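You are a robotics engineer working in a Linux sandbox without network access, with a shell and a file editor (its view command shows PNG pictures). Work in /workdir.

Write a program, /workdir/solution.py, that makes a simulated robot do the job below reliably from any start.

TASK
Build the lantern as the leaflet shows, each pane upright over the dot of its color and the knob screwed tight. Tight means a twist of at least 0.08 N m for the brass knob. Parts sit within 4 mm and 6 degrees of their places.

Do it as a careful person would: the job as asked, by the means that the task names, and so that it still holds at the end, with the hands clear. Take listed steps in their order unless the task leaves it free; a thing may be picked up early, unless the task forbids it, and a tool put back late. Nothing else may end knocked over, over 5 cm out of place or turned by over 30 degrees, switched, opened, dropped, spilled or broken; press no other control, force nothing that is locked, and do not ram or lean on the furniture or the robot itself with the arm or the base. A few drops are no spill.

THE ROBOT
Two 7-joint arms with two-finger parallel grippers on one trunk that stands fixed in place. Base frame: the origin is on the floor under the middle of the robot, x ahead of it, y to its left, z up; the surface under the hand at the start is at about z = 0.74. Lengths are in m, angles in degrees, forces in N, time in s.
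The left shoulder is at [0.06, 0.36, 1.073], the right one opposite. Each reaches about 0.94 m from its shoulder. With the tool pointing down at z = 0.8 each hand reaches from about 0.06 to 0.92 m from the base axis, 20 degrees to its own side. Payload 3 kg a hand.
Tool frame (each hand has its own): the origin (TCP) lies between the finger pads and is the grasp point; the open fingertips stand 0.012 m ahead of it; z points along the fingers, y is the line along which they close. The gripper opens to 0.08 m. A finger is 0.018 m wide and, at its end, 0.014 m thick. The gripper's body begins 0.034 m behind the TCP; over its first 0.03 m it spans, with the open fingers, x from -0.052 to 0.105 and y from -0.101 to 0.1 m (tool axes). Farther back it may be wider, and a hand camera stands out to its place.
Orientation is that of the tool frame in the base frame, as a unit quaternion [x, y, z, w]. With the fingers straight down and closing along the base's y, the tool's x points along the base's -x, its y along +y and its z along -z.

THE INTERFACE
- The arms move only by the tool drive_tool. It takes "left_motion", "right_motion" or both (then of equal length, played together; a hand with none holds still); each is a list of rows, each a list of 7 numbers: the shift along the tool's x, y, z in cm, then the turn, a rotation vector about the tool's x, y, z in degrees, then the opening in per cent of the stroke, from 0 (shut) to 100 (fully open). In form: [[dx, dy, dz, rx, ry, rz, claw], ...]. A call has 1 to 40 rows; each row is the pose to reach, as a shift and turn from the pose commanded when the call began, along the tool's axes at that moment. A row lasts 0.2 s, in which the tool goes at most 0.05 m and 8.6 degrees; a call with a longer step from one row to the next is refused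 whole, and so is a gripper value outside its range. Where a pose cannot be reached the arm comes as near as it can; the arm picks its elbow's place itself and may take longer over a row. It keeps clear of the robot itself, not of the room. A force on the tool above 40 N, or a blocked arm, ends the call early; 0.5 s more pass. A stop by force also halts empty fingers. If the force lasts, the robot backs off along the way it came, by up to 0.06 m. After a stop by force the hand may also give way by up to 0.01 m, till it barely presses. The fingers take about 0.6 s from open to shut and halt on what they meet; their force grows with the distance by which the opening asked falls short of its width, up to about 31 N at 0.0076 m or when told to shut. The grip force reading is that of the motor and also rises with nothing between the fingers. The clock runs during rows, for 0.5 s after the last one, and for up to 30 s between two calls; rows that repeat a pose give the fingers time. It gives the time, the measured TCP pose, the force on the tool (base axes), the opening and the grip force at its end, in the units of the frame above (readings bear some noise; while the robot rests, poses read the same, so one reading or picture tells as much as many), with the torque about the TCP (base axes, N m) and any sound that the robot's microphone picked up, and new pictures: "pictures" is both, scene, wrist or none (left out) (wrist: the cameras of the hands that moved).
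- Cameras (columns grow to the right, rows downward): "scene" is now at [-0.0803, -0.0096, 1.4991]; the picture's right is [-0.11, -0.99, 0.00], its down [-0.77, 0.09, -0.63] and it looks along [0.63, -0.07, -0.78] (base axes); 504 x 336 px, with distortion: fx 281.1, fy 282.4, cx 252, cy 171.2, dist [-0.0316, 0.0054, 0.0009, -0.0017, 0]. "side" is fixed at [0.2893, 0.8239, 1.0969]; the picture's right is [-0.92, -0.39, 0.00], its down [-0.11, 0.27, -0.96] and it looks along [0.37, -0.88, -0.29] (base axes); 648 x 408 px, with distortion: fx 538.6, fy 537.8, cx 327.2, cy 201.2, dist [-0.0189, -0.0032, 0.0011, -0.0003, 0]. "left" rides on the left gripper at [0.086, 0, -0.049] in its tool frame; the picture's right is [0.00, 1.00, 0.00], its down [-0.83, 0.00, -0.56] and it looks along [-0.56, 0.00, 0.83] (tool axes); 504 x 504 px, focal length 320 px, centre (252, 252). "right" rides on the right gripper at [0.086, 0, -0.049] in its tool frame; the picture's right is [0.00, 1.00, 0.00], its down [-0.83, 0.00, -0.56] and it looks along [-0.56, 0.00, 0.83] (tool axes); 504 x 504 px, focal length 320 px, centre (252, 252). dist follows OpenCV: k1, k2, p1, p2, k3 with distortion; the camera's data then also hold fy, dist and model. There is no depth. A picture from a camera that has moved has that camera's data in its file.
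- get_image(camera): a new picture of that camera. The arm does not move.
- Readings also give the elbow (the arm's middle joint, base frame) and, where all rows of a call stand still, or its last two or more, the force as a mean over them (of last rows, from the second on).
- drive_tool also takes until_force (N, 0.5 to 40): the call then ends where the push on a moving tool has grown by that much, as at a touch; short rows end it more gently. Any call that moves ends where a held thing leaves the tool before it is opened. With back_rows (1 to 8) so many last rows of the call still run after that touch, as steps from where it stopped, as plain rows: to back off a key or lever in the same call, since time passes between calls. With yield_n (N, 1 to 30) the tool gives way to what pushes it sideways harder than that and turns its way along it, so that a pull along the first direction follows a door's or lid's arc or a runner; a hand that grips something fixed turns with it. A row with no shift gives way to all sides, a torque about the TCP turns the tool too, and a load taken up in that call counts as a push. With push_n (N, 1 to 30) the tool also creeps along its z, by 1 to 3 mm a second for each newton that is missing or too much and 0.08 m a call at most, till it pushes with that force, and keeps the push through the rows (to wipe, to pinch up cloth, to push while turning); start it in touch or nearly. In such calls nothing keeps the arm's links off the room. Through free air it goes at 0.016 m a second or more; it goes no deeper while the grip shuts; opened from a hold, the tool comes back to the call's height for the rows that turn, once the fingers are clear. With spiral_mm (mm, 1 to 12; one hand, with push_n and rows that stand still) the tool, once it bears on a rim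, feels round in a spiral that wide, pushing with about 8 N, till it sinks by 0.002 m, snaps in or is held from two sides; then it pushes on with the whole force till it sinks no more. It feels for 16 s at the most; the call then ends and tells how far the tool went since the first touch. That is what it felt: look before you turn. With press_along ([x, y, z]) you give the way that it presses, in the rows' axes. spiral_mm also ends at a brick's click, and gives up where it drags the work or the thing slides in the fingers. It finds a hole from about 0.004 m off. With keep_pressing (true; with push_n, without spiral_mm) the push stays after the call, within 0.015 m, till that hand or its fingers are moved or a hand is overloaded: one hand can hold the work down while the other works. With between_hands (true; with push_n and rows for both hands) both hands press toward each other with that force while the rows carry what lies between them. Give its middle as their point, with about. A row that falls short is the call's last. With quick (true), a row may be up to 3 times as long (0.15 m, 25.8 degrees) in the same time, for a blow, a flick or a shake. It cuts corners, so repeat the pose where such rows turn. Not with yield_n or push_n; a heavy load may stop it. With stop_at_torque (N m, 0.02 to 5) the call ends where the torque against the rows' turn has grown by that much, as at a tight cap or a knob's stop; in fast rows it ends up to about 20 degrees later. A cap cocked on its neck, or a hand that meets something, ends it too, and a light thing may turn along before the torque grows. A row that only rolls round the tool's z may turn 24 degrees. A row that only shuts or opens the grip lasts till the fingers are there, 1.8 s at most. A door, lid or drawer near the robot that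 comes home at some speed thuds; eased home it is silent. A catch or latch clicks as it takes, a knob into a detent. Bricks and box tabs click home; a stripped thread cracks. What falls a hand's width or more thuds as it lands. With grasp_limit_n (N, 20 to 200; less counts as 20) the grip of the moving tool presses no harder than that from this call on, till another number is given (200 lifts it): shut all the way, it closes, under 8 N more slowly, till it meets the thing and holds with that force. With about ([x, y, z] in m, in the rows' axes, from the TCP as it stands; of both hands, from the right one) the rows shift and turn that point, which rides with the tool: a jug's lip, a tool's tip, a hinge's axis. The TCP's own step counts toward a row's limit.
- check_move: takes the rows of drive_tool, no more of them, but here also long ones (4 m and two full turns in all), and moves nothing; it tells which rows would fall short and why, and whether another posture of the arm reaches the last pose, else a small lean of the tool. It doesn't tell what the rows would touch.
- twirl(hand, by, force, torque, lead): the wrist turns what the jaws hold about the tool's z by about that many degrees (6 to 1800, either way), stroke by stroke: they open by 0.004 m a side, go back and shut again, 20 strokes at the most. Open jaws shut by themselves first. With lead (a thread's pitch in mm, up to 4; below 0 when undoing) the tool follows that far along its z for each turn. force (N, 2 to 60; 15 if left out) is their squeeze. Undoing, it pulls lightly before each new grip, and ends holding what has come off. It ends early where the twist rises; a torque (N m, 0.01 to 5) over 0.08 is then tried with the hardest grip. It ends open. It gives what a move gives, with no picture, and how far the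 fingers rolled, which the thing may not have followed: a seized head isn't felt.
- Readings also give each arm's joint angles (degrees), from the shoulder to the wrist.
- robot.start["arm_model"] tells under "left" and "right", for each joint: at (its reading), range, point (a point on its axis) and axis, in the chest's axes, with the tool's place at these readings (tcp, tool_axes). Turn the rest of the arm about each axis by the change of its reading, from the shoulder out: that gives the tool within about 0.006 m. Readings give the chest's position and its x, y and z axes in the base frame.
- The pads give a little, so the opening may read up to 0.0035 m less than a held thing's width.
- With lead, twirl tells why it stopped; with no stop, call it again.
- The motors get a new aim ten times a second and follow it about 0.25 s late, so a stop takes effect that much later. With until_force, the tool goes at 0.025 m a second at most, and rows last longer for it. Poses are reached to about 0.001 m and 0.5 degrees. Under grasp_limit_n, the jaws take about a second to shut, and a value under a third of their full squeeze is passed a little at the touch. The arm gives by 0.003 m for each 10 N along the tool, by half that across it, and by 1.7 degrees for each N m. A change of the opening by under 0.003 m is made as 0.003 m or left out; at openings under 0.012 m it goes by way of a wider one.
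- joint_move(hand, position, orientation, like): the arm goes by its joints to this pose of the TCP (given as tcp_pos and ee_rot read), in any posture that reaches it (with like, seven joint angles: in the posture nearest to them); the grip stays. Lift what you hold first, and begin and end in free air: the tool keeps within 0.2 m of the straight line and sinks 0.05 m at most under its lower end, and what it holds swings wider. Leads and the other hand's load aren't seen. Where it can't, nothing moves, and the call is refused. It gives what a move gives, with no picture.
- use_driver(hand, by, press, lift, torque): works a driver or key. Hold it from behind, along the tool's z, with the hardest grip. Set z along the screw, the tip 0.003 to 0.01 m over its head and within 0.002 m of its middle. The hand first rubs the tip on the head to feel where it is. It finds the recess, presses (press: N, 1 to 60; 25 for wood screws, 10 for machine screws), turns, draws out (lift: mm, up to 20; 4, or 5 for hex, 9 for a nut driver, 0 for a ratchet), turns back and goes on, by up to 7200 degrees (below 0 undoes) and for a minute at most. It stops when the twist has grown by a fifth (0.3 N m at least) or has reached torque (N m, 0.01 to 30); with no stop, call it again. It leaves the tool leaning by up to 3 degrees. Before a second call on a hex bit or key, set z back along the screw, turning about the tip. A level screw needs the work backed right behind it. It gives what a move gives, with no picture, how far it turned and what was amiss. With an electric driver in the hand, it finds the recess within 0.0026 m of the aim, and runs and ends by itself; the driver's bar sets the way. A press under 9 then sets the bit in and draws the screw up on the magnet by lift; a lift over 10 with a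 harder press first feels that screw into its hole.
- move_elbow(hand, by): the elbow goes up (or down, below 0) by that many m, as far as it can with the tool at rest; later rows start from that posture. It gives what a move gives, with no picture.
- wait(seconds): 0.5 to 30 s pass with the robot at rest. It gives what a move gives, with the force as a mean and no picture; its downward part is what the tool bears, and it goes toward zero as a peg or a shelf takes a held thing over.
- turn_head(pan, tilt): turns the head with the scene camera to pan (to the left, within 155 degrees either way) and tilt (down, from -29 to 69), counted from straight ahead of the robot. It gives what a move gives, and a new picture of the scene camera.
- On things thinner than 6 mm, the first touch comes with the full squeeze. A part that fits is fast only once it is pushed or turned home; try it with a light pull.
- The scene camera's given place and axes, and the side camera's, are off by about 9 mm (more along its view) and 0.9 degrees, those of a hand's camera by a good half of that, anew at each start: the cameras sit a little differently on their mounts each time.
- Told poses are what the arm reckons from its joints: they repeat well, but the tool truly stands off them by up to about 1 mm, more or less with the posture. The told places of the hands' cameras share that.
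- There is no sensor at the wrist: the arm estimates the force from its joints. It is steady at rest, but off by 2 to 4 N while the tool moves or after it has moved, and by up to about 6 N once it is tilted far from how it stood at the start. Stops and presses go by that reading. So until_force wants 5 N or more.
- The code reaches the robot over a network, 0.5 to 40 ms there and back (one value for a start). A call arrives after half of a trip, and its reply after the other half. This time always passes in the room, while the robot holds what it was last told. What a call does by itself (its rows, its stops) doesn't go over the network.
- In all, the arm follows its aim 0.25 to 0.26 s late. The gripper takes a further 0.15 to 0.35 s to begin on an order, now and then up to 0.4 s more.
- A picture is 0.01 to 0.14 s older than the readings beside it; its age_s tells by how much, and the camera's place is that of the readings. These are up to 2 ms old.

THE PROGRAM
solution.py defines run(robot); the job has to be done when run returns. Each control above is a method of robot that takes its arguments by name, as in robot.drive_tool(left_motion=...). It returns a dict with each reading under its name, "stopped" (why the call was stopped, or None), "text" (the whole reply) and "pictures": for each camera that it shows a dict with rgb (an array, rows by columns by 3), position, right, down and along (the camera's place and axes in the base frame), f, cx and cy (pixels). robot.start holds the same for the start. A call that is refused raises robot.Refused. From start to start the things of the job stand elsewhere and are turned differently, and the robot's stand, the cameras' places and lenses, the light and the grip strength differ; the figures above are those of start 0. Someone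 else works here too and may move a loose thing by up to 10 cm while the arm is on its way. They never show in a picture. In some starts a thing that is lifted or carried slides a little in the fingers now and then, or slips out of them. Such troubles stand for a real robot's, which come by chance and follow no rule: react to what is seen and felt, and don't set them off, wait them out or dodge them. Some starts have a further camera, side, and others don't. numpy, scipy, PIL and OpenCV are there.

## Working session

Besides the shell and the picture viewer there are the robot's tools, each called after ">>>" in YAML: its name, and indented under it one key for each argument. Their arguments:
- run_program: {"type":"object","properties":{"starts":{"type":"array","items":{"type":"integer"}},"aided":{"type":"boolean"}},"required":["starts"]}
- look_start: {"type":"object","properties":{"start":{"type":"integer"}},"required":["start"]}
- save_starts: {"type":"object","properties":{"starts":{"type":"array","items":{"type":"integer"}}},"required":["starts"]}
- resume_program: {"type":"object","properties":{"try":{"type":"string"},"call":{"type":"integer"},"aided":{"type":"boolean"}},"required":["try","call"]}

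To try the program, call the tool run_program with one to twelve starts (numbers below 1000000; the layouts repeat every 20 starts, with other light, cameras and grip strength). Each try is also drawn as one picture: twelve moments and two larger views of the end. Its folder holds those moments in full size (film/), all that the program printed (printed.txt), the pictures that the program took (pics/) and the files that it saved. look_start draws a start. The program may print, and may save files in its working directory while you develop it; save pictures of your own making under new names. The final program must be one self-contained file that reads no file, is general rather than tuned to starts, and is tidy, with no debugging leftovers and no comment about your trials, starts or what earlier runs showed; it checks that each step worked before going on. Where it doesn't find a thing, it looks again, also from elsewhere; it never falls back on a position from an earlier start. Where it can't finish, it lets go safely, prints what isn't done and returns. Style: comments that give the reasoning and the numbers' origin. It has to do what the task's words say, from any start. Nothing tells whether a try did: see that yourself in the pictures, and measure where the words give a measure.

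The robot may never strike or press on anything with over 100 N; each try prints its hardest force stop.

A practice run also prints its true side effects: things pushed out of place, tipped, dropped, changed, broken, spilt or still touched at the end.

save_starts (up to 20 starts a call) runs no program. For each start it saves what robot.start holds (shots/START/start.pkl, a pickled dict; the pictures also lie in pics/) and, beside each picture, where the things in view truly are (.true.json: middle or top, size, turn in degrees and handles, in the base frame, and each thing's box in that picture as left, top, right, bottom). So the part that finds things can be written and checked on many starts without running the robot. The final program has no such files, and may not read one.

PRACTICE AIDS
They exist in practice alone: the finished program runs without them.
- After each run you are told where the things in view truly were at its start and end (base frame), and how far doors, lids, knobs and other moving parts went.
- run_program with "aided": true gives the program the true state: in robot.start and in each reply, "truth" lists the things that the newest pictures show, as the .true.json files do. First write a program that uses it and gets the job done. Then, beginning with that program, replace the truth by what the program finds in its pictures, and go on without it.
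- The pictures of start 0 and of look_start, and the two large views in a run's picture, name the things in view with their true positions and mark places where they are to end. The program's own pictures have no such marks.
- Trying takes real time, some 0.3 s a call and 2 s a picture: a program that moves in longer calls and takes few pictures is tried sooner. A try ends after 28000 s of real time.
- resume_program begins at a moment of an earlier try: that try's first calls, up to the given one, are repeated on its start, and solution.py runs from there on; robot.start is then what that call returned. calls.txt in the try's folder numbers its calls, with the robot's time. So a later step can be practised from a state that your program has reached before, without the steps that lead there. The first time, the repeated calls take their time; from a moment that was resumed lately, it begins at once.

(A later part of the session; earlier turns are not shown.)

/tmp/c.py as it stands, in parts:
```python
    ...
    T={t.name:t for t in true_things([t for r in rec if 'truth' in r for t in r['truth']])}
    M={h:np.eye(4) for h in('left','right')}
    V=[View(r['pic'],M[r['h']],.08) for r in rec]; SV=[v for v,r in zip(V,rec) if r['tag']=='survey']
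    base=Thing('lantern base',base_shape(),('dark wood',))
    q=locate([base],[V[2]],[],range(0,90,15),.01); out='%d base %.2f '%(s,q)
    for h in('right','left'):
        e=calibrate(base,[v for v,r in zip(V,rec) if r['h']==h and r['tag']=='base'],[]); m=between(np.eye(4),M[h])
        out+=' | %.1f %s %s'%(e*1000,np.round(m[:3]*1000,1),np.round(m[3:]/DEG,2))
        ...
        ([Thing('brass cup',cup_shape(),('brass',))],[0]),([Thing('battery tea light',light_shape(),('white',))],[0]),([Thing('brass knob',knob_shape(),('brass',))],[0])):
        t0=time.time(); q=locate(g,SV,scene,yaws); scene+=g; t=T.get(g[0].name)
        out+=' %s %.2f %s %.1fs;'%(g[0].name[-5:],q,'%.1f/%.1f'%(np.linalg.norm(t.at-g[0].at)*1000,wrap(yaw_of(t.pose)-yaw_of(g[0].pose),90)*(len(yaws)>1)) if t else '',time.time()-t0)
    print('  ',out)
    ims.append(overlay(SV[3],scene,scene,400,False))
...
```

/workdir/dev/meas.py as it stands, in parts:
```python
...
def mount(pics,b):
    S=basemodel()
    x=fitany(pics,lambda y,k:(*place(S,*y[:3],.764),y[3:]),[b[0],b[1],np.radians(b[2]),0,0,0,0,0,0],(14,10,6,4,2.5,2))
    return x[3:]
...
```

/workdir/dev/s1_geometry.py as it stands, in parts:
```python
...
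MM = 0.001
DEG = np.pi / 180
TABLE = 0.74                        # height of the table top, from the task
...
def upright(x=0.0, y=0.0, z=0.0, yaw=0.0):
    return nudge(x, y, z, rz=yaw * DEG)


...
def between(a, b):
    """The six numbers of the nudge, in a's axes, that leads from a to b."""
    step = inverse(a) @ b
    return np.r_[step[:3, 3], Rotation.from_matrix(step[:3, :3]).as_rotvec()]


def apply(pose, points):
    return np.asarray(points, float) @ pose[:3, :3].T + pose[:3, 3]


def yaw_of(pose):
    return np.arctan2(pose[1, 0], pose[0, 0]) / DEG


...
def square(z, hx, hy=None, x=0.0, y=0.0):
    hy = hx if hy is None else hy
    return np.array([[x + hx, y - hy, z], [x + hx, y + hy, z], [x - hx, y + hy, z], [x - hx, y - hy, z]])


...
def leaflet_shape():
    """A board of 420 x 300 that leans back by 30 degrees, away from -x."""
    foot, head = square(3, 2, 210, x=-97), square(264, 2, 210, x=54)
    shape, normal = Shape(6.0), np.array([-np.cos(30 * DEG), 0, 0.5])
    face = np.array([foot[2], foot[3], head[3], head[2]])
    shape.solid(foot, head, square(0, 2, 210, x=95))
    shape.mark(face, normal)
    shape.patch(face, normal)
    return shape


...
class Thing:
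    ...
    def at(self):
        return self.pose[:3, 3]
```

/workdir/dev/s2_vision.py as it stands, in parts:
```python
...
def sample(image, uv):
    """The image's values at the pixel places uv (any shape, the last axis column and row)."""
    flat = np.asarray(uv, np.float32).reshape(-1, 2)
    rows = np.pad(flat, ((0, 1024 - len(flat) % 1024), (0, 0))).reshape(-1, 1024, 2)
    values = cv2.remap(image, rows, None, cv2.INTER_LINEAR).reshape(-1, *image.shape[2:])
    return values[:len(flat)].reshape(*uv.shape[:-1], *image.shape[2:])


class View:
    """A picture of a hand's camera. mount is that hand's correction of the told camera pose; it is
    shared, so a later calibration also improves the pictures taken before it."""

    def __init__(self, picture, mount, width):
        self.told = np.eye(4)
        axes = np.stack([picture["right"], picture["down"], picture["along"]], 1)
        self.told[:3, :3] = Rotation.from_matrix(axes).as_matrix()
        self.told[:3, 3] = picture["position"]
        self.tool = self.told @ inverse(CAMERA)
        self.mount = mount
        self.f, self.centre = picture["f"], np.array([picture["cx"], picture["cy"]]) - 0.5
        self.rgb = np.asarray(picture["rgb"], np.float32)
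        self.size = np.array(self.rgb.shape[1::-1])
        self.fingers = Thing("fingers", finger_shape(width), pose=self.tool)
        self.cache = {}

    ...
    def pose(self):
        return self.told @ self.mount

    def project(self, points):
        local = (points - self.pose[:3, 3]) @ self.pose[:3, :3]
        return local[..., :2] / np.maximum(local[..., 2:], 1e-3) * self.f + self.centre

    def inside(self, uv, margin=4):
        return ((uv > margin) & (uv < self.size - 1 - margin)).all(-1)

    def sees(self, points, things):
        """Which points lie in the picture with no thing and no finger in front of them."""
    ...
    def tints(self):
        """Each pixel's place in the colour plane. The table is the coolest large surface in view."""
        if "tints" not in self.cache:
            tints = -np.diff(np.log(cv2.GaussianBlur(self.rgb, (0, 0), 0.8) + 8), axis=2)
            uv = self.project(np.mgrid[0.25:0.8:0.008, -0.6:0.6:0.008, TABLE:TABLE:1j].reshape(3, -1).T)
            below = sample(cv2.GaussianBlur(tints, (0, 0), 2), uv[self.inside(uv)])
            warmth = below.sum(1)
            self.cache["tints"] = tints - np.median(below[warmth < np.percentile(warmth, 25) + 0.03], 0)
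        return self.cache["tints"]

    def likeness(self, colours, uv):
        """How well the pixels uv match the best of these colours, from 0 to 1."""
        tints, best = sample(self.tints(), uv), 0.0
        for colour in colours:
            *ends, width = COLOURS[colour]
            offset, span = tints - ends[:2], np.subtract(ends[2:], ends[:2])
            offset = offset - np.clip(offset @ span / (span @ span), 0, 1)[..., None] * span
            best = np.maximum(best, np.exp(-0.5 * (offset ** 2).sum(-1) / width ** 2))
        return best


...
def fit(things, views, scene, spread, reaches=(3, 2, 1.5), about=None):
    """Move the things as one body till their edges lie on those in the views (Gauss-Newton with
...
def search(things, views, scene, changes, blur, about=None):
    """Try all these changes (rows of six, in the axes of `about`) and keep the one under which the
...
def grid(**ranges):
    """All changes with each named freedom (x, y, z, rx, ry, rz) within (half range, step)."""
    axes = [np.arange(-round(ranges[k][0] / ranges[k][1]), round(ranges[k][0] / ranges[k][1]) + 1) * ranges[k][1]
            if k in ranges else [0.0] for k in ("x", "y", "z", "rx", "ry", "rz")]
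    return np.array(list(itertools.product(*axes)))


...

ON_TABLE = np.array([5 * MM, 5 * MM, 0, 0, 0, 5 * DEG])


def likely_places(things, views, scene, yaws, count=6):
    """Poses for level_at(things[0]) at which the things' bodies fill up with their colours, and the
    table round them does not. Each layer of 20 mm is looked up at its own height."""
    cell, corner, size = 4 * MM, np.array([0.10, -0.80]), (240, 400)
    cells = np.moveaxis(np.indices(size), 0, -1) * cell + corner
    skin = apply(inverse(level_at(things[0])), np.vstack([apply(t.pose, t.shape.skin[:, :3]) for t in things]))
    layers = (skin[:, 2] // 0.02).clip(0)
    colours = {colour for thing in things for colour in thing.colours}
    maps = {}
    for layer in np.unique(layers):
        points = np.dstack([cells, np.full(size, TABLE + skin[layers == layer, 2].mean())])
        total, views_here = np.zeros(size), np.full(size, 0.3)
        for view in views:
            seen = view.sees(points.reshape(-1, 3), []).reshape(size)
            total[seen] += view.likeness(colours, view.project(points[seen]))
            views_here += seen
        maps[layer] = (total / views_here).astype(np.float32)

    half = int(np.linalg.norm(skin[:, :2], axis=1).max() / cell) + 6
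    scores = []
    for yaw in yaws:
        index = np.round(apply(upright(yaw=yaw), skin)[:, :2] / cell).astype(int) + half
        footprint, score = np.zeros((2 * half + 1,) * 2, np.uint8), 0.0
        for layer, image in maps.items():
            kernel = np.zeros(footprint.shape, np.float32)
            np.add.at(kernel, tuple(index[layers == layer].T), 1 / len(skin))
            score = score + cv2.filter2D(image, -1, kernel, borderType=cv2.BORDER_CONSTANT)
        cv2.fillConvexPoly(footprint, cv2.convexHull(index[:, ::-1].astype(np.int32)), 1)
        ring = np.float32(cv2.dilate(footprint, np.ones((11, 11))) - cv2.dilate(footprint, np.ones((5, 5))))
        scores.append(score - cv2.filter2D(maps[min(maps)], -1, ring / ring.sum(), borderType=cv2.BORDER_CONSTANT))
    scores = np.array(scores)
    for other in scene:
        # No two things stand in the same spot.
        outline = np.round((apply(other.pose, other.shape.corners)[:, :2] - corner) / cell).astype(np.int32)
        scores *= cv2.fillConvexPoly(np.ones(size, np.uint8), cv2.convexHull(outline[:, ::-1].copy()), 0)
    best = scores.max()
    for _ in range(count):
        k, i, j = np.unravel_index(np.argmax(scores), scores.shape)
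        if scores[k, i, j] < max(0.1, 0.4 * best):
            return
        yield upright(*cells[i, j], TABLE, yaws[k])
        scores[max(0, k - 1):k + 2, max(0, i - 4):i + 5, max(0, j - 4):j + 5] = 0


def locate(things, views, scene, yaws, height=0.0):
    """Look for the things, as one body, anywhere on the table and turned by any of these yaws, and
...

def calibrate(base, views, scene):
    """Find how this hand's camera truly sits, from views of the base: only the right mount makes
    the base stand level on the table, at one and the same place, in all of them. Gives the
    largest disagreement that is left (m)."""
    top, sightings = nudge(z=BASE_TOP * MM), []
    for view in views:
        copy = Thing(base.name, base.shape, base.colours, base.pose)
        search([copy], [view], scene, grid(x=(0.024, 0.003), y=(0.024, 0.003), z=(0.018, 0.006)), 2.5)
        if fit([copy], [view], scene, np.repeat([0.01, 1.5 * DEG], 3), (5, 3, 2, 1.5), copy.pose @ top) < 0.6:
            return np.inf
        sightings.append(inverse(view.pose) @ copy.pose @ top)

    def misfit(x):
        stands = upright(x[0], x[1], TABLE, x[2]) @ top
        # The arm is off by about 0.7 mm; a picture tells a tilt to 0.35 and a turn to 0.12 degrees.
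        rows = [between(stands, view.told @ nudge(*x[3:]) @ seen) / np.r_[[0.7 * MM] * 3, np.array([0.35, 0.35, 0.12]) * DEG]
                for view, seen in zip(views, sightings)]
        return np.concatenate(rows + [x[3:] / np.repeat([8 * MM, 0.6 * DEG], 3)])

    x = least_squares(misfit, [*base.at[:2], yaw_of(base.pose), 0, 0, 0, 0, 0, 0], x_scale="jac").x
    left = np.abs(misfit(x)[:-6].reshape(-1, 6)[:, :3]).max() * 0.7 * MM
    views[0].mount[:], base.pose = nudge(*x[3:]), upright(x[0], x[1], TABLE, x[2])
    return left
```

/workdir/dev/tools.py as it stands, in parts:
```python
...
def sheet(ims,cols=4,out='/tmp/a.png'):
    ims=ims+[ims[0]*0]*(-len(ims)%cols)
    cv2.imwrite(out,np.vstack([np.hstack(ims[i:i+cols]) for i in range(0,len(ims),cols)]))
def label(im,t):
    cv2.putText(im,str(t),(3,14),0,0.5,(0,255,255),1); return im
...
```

View /workdir/start0/pics/000_scene.png

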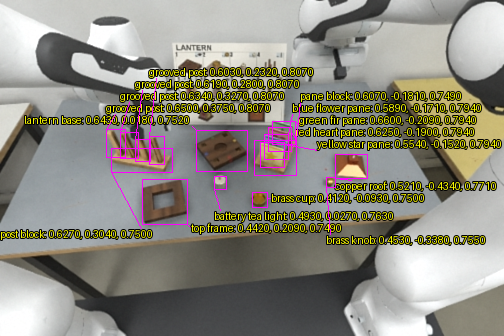

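```bash
cd /workdir && cat dev/e6.py; cat dev/e5.py; ls shots/0 shots/0/pics; cat shots/0/pics/*scene*.true.json | head -c 3000
```

```text
def run(robot):
    b=B(robot)
    T={t['name']:t for t in robot.start['truth']}
    def cam(h,c,R,tag):
        b.go(h,np.array(c)-R@CP,R)
    cam('left',[.38,.30,1.2],down(0,-15),'survey')
    cam('right',[.38,-.32,1.2],down(0,-15),'survey')
    for h,o in (('right',-1),('left',1)):
        cam(h,[.46,.06*o,1.2],down(0,-15),'survey')
        base=np.array(T['lantern base']['centre'])+[0,0,.012]
        for yaw,pit,d,off in [(0,-15,.26,.07),(0,-15,.26,-.07),(50*o,0,.25,0),(-80*o,0,.25,0),(0,0,.17,0)]:
            b.look(h,base+[0,off,0],d,down(yaw,pit),'base0')
            b.last=robot.wait(seconds=.5); b.pic(h,'base1')
            b.last=robot.wait(seconds=1.5); b.pic(h,'base2')
        p,R=b.pose(h); b.go(h,[p[0],p[1],1.05])
        b.go(h,[0.42,0.42*o,1.12],down(0))
    b.rec[0]['truth']=robot.start['truth']
    b.save()
def run(robot):
    b=B(robot)
    T={t['name']:t for t in robot.start['truth']}
    def cam(h,c,R,tag):
        b.go(h,np.array(c)-R@CP,R); r=b.pic(h,tag); b.rec[-1]['truth']=r['truth']
        T.update({t['name']:t for t in r['truth']})
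    cam('left',[.38,.30,1.2],down(0,-15),'survey')
    cam('right',[.38,-.32,1.2],down(0,-15),'survey')
    for h,o in (('right',-1),('left',1)):
        cam(h,[.46,.06*o,1.2],down(0,-15),'survey')
        base=np.array(T['lantern base']['centre'])+[0,0,.012]
        for yaw,pit,d,off in [(0,-15,.26,.07),(0,-15,.26,-.07),(50*o,0,.25,0),(-80*o,0,.25,0)]:
            b.look(h,base+[0,off,0],d,down(yaw,pit),'base')
        p,R=b.pose(h); b.go(h,[p[0],p[1],1.05])
        b.go(h,[0.42,0.42*o,1.12],down(0))
    print(T.get('leaflet'))
    if abs(T['copper roof']['centre'][0]-.563)<.002:
        h='right'; c=T['copper roof']['centre']; yaw=58
        b.go(h,[c[0],c[1],1.0],down(0))
        for y,pt,d in ((0,0,.18),(58,0,.16),(100,-20,.16),(58,20,.16)):
            b.look(h,c,d,down(y,pt),'roof')
        r=b.pic(h); c=[t for t in r['truth'] if t['name']=='copper roof'][0]; yaw=c['yaw']%90; c=c['centre']
        b.go(h,[c[0],c[1],.85],down(yaw),70); b.go(h,[c[0],c[1],.787],down(yaw),step=.01); b.grip(h,0)
        b.go(h,[c[0],c[1],1.0],down(yaw)); b.pic(h,'held')
        b.go('right',[.5,-.15,1.05],down(90,0))
        b.look('left',[.5,-.15,1.02],.2,down(-90,56),'roof')
        b.go('right',[.5,-.15,1.03],down(90,70))
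        b.look('left',[.5,-.11,1.02],.17,down(-90,50),'roof')
    b.save()
shots/0:
pics
start.pkl

shots/0/pics:
000_left.json
000_left.png
000_left.true.json
000_right.json
000_right.png
000_right.true.json
000_scene.json
000_scene.png
000_scene.true.json
000_side.json
000_side.png
000_side.true.json
{"time_s": 0.0, "things": [{"name": "lantern base", "centre": [0.643, 0.018, 0.752], "size": [0.136, 0.136, 0.024], "yaw": -62.0, "tilt": 0, "foot_top_z": [0.74, 0.764], "box": [196, 130, 247, 171]}, {"name": "brass cup", "centre": [0.412, -0.093, 0.75], "size": [0.046, 0.046, 0.02], "yaw": 155.0, "tilt": 0, "foot_top_z": [0.74, 0.76], "box": [252, 192, 267, 207]}, {"name": "battery tea light", "centre": [0.493, 0.027, 0.763], "size": [0.038, 0.038, 0.046], "yaw": -83.0, "tilt": 0, "foot_top_z": [0.74, 0.786], "box": [214, 176, 226, 189]}, {"name": "grooved post", "centre": [0.65, 0.375, 0.807], "size": [0.018, 0.018, 0.125], "yaw": -108.0, "tilt": 0, "foot_top_z": [0.745, 0.87], "box": [106, 129, 125, 157]}, {"name": "grooved post", "centre": [0.634, 0.327, 0.807], "size": [0.018, 0.018, 0.125], "yaw": 162.0, "tilt": 0, "foot_top_z": [0.745, 0.87], "box": [120, 132, 138, 158]}, {"name": "grooved post", "centre": [0.619, 0.28, 0.807], "size": [0.018, 0.018, 0.125], "yaw": -108.0, "tilt": 0, "foot_top_z": [0.745, 0.87], "box": [135, 139, 150, 161]}, {"name": "grooved post", "centre": [0.603, 0.232, 0.807], "size": [0.018, 0.018, 0.125], "yaw": 162.0, "tilt": 0, "foot_top_z": [0.745, 0.87], "box": [149, 136, 164, 164]}, {"name": "red heart pane", "centre": [0.625, -0.19, 0.794], "size": [0.082, 0.003, 0.098], "yaw": -118.0, "tilt": 0, "foot_top_z": [0.745, 0.843], "box": [268, 127, 291, 151]}, {"name": "yellow star pane", "centre": [0.554, -0.152, 0.794], "size": [0.082, 0.003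, 0.098], "yaw": -118.0, "tilt": 0, "foot_top_z": [0.745, 0.843], "box": [260, 142, 284, 167]}, {"name": "green fir pane", "centre": [0.66, -0.209, 0.794], "size": [0.082, 0.003, 0.098], "yaw": -118.0, "tilt": 0, "foot_top_z": [0.745, 0.843], "box": [272, 121, 295, 144]}, {"name": "blue flower pane", "centre": [0.589, -0.171, 0.794], "size": [0.082, 0.003, 0.098], "yaw": -118.0, "tilt": 0, "foot_top_z": [0.745, 0.843], "box": [264, 134, 288, 159]}, {"name": "top frame", "centre": [0.442, 0.209, 0.749], "size": [0.128, 0.128, 0.018], "yaw": 10.0, "tilt": 0, "foot_top_z": [0.74, 0.758], "box": [142, 179, 187, 224]}, {"name": "copper roof", "centre": [0.521, -0.434, 0.771], "size": [0.1, 0.1, 0.062], "yaw": 78.0, "tilt": 0, "foot_top_z": [0.74, 0.802], "box": [335, 154, 367, 178]}, {"name": "brass knob", "centre": [0.453, -0.338, 0.755], "size": [0.026, 0.026, 0.031], "yaw": -110.0, "tilt": 0, "foot_top_z": [0.74, 0.771], "box": [326, 177, 335, 187]}, {"name": "post block", "centre": [0.627, 0.304, 0.75], "size": [0.2, 0.06, 0.02], "yaw": -108.0, "tilt": 0, "foot_top_z": [0.74, 0.76], "box": [111, 148, 172, 172]}, {"name": "pane block", "centre": [0.607, -0.181, 0.749], "size": [0.11, 0.16, 0.018], "yaw": -118.0, "tilt": 0, "foot_top_z": [0.74, 0.758], "box": [254, 140, 296, 175]}]}
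```

```bash
cd /workdir && cat > /tmp/l.py <<'E'
exec(open('/workdir/dev/tools.py').read())
ims=[]
for s in (1,2,3,5,7,10,13,17):
    rec=pickle.load(open(f'runs/006_start{s}/rec.pkl','rb'))[:12]
    T={t['name']:t for r in rec if 'truth' in r for t in r['truth']}
    print(s,T.get('leaflet'),T['lantern base']['centre'])
    SV=[r for r in rec if r['tag']=='survey']
    ims.append(label(cv2.resize(SV[2]['pic']['rgb'][...,::-1].copy(),(380,380)),s))
sheet(ims)
E
python /tmp/l.py
```

```text
1 None [0.633, 0.012, 0.752]
2 {'name': 'leaflet', 'centre': [0.763, 0.066, 0.873], 'size': [0.42, 0.193, 0.265], 'yaw': -85.0, 'tilt': 0, 'foot_top_z': [0.74, 1.005]} [0.457, -0.008, 0.752]
3 None [0.563, 0.065, 0.752]
5 None [0.655, -0.131, 0.752]
7 None [0.667, -0.109, 0.752]
10 None [0.677, -0.016, 0.752]
13 None [0.688, -0.024, 0.752]
17 {'name': 'leaflet', 'centre': [0.879, 0.057, 0.873], 'size': [0.42, 0.193, 0.265], 'yaw': -85.0, 'tilt': 0, 'foot_top_z': [0.74, 1.005]} [0.645, 0.057, 0.752]
```

View /tmp/a.png

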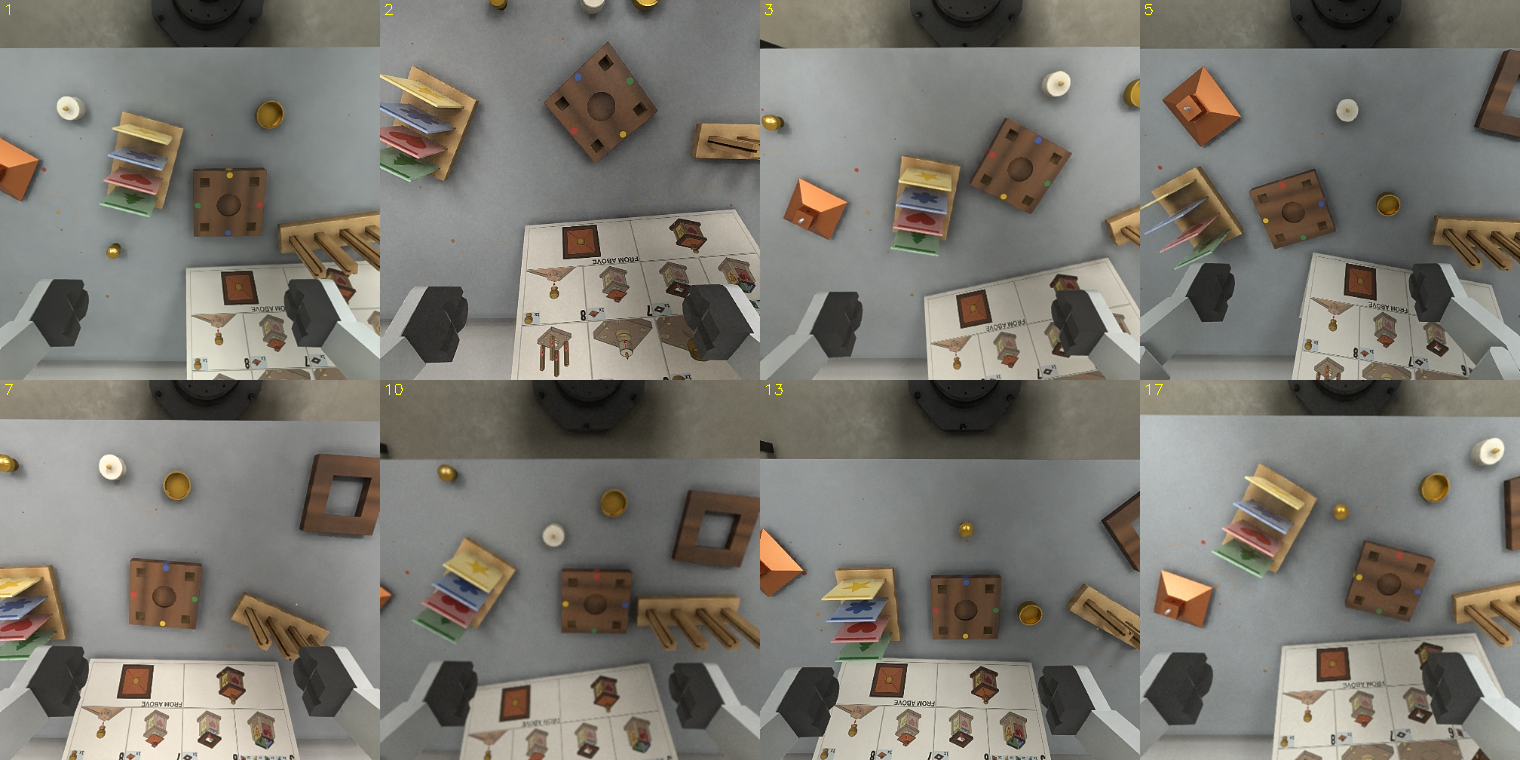

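```bash
cd /workdir && python - <<'E'
import re
s=open('dev/s2_vision.py').read()
# shared per-camera data
s=s.replace('''class View:
    """A picture of a hand's camera. mount is that hand's correction of the told camera pose; it is
    shared, so a later calibration also improves the pictures taken before it."""

    def __init__(self, picture, mount, width):
''','''class Camera:
    """What is learnt about a hand's camera. All its views share it, so a later calibration also
    improves the pictures taken before it."""

    def __init__(self):
        self.mount = np.eye(4)      # the correction of the told pose
        self.grey = None            # the table's place in the colour plane


class View:
    """A picture of a hand's camera, taken with the fingers `width` apart."""

    def __init__(self, picture, camera, width):
''')
s=s.replace("        self.mount = mount\n","        self.camera = camera\n")
s=s.replace("return self.told @ self.mount","return self.told @ self.camera.mount")
s=s.replace('''        """Each pixel's place in the colour plane. The table is the coolest large surface in view."""
        if "tints" not in self.cache:
            tints = -np.diff(np.log(cv2.GaussianBlur(self.rgb, (0, 0), 0.8) + 8), axis=2)
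            uv = self.project(np.mgrid[0.25:0.8:0.008, -0.6:0.6:0.008, TABLE:TABLE:1j].reshape(3, -1).T)
            below = sample(cv2.GaussianBlur(tints, (0, 0), 2), uv[self.inside(uv)])
            warmth = below.sum(1)
            self.cache["tints"] = tints - np.median(below[warmth < np.percentile(warmth, 25) + 0.03], 0)
        return self.cache["tints"]
''','''        """Each pixel's place in the colour plane."""
        if "tints" not in self.cache:
            self.cache["tints"] = -np.diff(np.log(cv2.GaussianBlur(self.rgb, (0, 0), 0.8) + 8), axis=2)
        return self.cache["tints"]

    def learn_grey(self):
        """In a wide view, the table is the coolest large surface."""
        uv = self.project(np.mgrid[0.25:0.8:0.008, -0.6:0.6:0.008, TABLE:TABLE:1j].reshape(3, -1).T)
        below = sample(cv2.GaussianBlur(self.tints(), (0, 0), 2), uv[self.inside(uv)])
        warmth = below.sum(1)
        self.camera.grey = np.median(below[warmth < np.percentile(warmth, 25) + 0.03], 0)
''')
s=s.replace("tints, best = sample(self.tints(), uv), 0.0","tints, best = sample(self.tints(), uv) - self.camera.grey, 0.0")
s=s.replace("views[0].mount[:], base.pose =","views[0].camera.mount, base.pose =")
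s=s.replace('''    cell, corner, size = 4 * MM, np.array([0.10, -0.80]), (240, 400)
    cells = np.moveaxis(np.indices(size), 0, -1) * cell + corner
''','')
s=s.replace('''ON_TABLE = np.array([5 * MM, 5 * MM, 0, 0, 0, 5 * DEG])
''','''ON_TABLE = np.array([5 * MM, 5 * MM, 0, 0, 0, 5 * DEG])

# A plan of all the table that the arms reach, and a good way beyond.
CELL = 4 * MM
PLAN = np.moveaxis(np.indices((240, 400)), 0, -1) * CELL + [0.10, -0.80]


def colour_plan(views, colours, height):
    """How well each cell of the plan, taken at this height over the table, shows these colours."""
    size = PLAN.shape[:2]
    points = np.dstack([PLAN, np.full(size, TABLE + height)])
    total, views_here = np.zeros(size), np.full(size, 0.3)
    for view in views:
        seen = view.sees(points.reshape(-1, 3), []).reshape(size)
        total[seen] += view.likeness(colours, view.project(points[seen]))
        views_here += seen
    return (total / views_here).astype(np.float32)


def mean_under(plan, points, yaw):
    """For each cell, the plan's mean under these points, set down there and turned by yaw."""
    index = np.round(apply(upright(yaw=yaw), points)[:, :2] / CELL).astype(int)
    half = np.abs(index).max()
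    kernel = np.zeros((2 * half + 1,) * 2, np.float32)
    np.add.at(kernel, tuple((index + half).T), 1 / len(points))
    return cv2.filter2D(plan, -1, kernel, borderType=cv2.BORDER_CONSTANT)
''')
a=s.index("    maps = {}\n"); b=s.index("    for other in scene:\n        # No two")
s=s[:a]+'''    plans = {layer: colour_plan(views, colours, skin[layers == layer, 2].mean()) for layer in np.unique(layers)}
    around = np.mgrid[-0.2:0.2:CELL, -0.2:0.2:CELL, 0:1].reshape(3, -1).T
    walls = ConvexHull(skin[:, :2]).equations
    ring = around[np.abs((around[:, :2] @ walls[:, :2].T + walls[:, 2]).max(1) - 15 * MM) < 6 * MM]
    scores = np.array([sum(mean_under(plan, skin[layers == layer], yaw) * np.mean(layers == layer) for layer, plan in plans.items())
                       - mean_under(plans[min(plans)], ring, yaw) for yaw in yaws])
'''+s[b:]
s=s.replace('''        outline = np.round((apply(other.pose, other.shape.corners)[:, :2] - corner) / cell).astype(np.int32)
        scores *= cv2.fillConvexPoly(np.ones(size, np.uint8), cv2.convexHull(outline[:, ::-1].copy()), 0)''','''        outline = np.round((apply(other.pose, other.shape.corners)[:, :2] - PLAN[0, 0]) / CELL).astype(np.int32)
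        scores *= cv2.fillConvexPoly(np.ones(PLAN.shape[:2], np.uint8), cv2.convexHull(outline[:, ::-1].copy()), 0)''')
s=s.replace("yield upright(*cells[i, j], TABLE, yaws[k])","yield upright(*PLAN[i, j], TABLE, yaws[k])")
s=s.replace('''def calibrate(base''','''def locate_leaflet(leaflet, views, scene):
    """The wall and the floor may have the paper's colour too, so look for the board's foot: a strip
    of paper 420 mm long, with bare table before it and beyond both its ends."""
    paper, yaws = colour_plan(views, leaflet.colours, 5 * MM), range(-30, 31, 3)
    strip = np.mgrid[0.004:0.03:CELL, -0.208:0.209:CELL, 0:1].reshape(3, -1).T
    end = strip[np.abs(strip[:, 1]) < 15 * MM]
    ends = np.vstack([end + [0, 0.235, 0], end - [0, 0.235, 0]])
    scores = np.array([mean_under(paper, strip, yaw) - mean_under(paper, strip * [-1, 1, 1], yaw)
                       - mean_under(paper, ends, yaw) for yaw in yaws])
    k, i, j = np.unravel_index(np.argmax(scores), scores.shape)
    leaflet.pose = upright(*PLAN[i, j], TABLE, yaws[k])
    search([leaflet], views, scene, grid(x=(6 * MM, 3 * MM), y=(36 * MM, 3 * MM), rz=(3 * DEG, 1 * DEG)), 1.8)
    return fit([leaflet], views, scene, ON_TABLE, (4, 3, 2))


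def calibrate(base''')
open('dev/s2_vision.py','w').write(s)
g=open('dev/s1_geometry.py').read()
g=g.replace('''    """A board of 420 x 300 that leans back by 30 degrees, away from -x."""
    foot, head = square(3, 2, 210, x=-97), square(264, 2, 210, x=54)''','''    """A board of 420 x 300 that leans back by 30 degrees; its origin lies under its front edge."""
    foot, head = square(3, 2, 210, x=1), square(264, 2, 210, x=152)''').replace("square(0, 2, 210, x=95))","square(0, 2, 210, x=193))")
open('dev/s1_geometry.py','w').write(g)
c=open('/tmp/c.py').read()
c=c.replace("M={h:np.eye(4) for h in('left','right')}","M={h:Camera() for h in('left','right')}").replace("between(np.eye(4),M[h])","between(np.eye(4),M[h].mount)")
c=c.replace("    base=Thing(","    V[0].learn_grey(); V[1].learn_grey(); print([ (v.camera.grey.copy(),v.learn_grey(),v.camera.grey) for v in SV[2:]])\n    base=Thing(")
c=c.replace("q=locate(g,SV,scene,yaws);","q=locate(g,SV,scene,yaws) if g is not leaf else locate_leaflet(g[0],SV,scene);")
c=c.replace("print('  ',out)","print('  ',out,leaf[0].at,yaw_of(leaf[0].pose))")
open('/tmp/c.py','w').write(c)
E
python /tmp/c.py 1 2 3 5 7 10 13 17
```

```text
[(array([-0.04,  0.01], dtype=float32), None, array([-0.04,  0.01], dtype=float32)), (array([-0.02,  0.  ], dtype=float32), None, array([-0.02,  0.01], dtype=float32))]
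1 base 0.87  | 0.7 [ 2.4 -1.8  0.8] [ 0.5  -0.44  0.21] | 1.9 [-1.5 -1.2 -1.5] [-0.21  0.68 -0.04] [1.28 0.52] 1.2s
    block 0.64 2.3/-0.0 2.0s; block 0.59 1.7/-0.2 2.0s; aflet 0.59  0.3s; frame 0.98 1.3/-0.3 0.5s;  roof 0.82 1.3/0.7 0.7s; s cup 0.50 1.6/0.0 0.4s; light 0.77 2.1/0.0 0.3s;  knob 0.57 3.3/-0.0 0.2s; [0.22 0.49 0.74] 0.20312299747300497
[(array([-0.01,  0.01], dtype=float32), None, array([-0.01,  0.01], dtype=float32)), (array([-0.03, -0.01], dtype=float32), None, array([-0.03, -0.01], dtype=float32))]
2 base 0.93  | 0.4 [-2.4 -2.   9.7] [-0.04  0.43  0.29] | 0.8 [  2.2  -4.6 -18.8] [ 0.04  0.01 -0.24] [ 0.49 -1.47] 1.0s
    block 0.59 2.1/0.7 1.9s; block 0.59 1.7/-0.1 1.8s; aflet 0.82  0.3s; frame 0.95 2.0/0.5 0.5s;  roof 0.86 1.7/-0.1 0.5s; s cup 0.50 1.5/-0.0 0.4s; light 0.90 1.4/0.0 0.3s;  knob 0.69 1.5/0.0 0.2s; [0.67 0.06 0.74] 4.668703019450787
[(array([-0.02,  0.02], dtype=float32), None, array([-0.02,  0.02], dtype=float32)), (array([-0.01,  0.02], dtype=float32), None, array([-0.01,  0.02], dtype=float32))]
3 base 0.86  | 0.6 [-3.2 -8.8 -2.7] [-0.13  0.12  0.35] | 0.4 [ 1.6 -5.5 -1.4] [-0.18  0.49 -0.17] [-0.53 -2.19] 0.9s
    block 0.59 2.4/0.3 1.8s; block 0.57 0.5/-0.2 2.1s; aflet 0.71  0.3s; frame 0.98 1.1/0.4 0.5s;  roof 0.61 1.4/0.5 0.8s; s cup 0.44 1.9/0.0 0.3s; light 0.67 1.0/-0.0 0.3s;  knob 0.51 0.5/0.0 0.2s; [0.83 0.07 0.74] 14.660622360274168
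[(array([-0.04,  0.01], dtype=float32), None, array([-0.04,  0.01], dtype=float32)), (array([0.  , 0.01], dtype=float32), None, array([0.01, 0.01], dtype=float32))]
5 base 0.83  | 1.4 [  3.9  -0.3 -10.3] [ 0.25  0.09 -0.28] | 1.4 [ 1.3 -0.8  2.4] [ 0.29  0.08 -0.56] [ 0.27 -0.86] 0.9s
    block 0.66  1.9s; block 0.67 3.3/0.2 1.7s; aflet 0.76  0.3s; frame 0.94 1.3/-0.1 0.6s;  roof 0.83 2.8/-0.3 0.8s; s cup 0.52 0.4/-0.0 0.4s; light 0.85 1.0/-0.0 0.3s;  knob 0.54 2.0/-0.0 0.2s; [0.81 0.11 0.74] -11.719028999266373
[(array([-0.  ,  0.01], dtype=float32), None, array([-0.  ,  0.01], dtype=float32)), (array([-0.06, -0.01], dtype=float32), None, array([-0.06, -0.01], dtype=float32))]
7 base 0.88  | 1.4 [-1.   4.7  5.2] [0.49 0.21 0.1 ] | 2.0 [ 0.3 -0.2 -0.5] [-0.11 -0.02  0.16] [ 0.67 -0.81] 0.9s
    block 0.61 2.9/-1.0 2.0s; block 0.76 1.1/0.6 1.8s; aflet 0.67  0.3s; frame 0.93 1.9/0.5 0.7s;  roof 0.82 2.2/0.0 0.5s; s cup 0.55 1.9/0.0 0.3s; light 0.68 0.5/-0.0 0.3s;  knob 0.60 0.5/0.0 0.2s; [ 0.84 -0.07  0.74] -1.4347355455650455
[(array([-0.01,  0.02], dtype=float32), None, array([-0.01,  0.02], dtype=float32)), (array([0.01, 0.02], dtype=float32), None, array([0.01, 0.03], dtype=float32))]
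10 base 0.82  | 0.4 [-1.2 -4.9 -1.5] [-0.04 -0.31 -0.4 ] | 0.8 [-4.3  1.8  5.8] [-0.38  0.21 -0.37] [ 1.35 -0.77] 0.8s
    block 0.57 1.4/-0.0 1.9s; block 0.52 1.3/-0.3 1.7s; aflet 0.82  0.3s; frame 0.91 1.8/0.2 0.7s;  roof 0.74 3.7/0.3 0.6s; s cup 0.49 0.8/0.0 0.3s; light 0.85 1.0/-0.0 0.3s;  knob 0.47 1.7/0.0 0.2s; [ 0.88 -0.1   0.74] 10.365722472315687
[(array([-0.02,  0.01], dtype=float32), None, array([-0.02,  0.01], dtype=float32)), (array([0.  , 0.01], dtype=float32), None, array([0.  , 0.01], dtype=float32))]
13 base 0.88  | 0.5 [ 4.  -4.6  2.3] [0.15 0.28 0.27] | 1.0 [ 8.1 -3.6  3.7] [-0.18  0.03  0.29] [-1.65  0.41] 0.8s
    block 0.58  1.7s; block 0.70 0.8/0.7 1.8s; aflet 0.82  0.3s; frame 0.78 3.6/-0.8 0.6s;  roof 0.85 1.3/-0.0 0.7s; s cup 0.57 1.4/0.0 0.4s; light 0.97 2.2/0.0 0.3s;  knob 0.65 0.8/0.0 0.2s; [ 0.82 -0.08  0.74] -1.866252015343193
[(array([-0.03,  0.01], dtype=float32), None, array([-0.03,  0.01], dtype=float32)), (array([-0.02,  0.02], dtype=float32), None, array([-0.02,  0.02], dtype=float32))]
17 base 0.80  | 0.7 [4.7 1.5 8. ] [-0.47  0.15  0.13] | 0.7 [  6.    1.8 -10.3] [-0.17 -0.39 -0.2 ] [0.99 1.05] 0.8s
    block 0.57 2.1/-0.1 1.7s; block 0.60 1.4/-0.0 1.7s; aflet 0.79  0.3s; frame 0.91 1.6/0.1 0.6s;  roof 0.51 1.4/0.1 0.8s; s cup 0.43 2.1/-0.0 0.4s; light 0.70 1.2/-0.0 0.3s;  knob 0.64 1.9/-0.0 0.2s; [0.79 0.05 0.74] 4.713219413553836
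```

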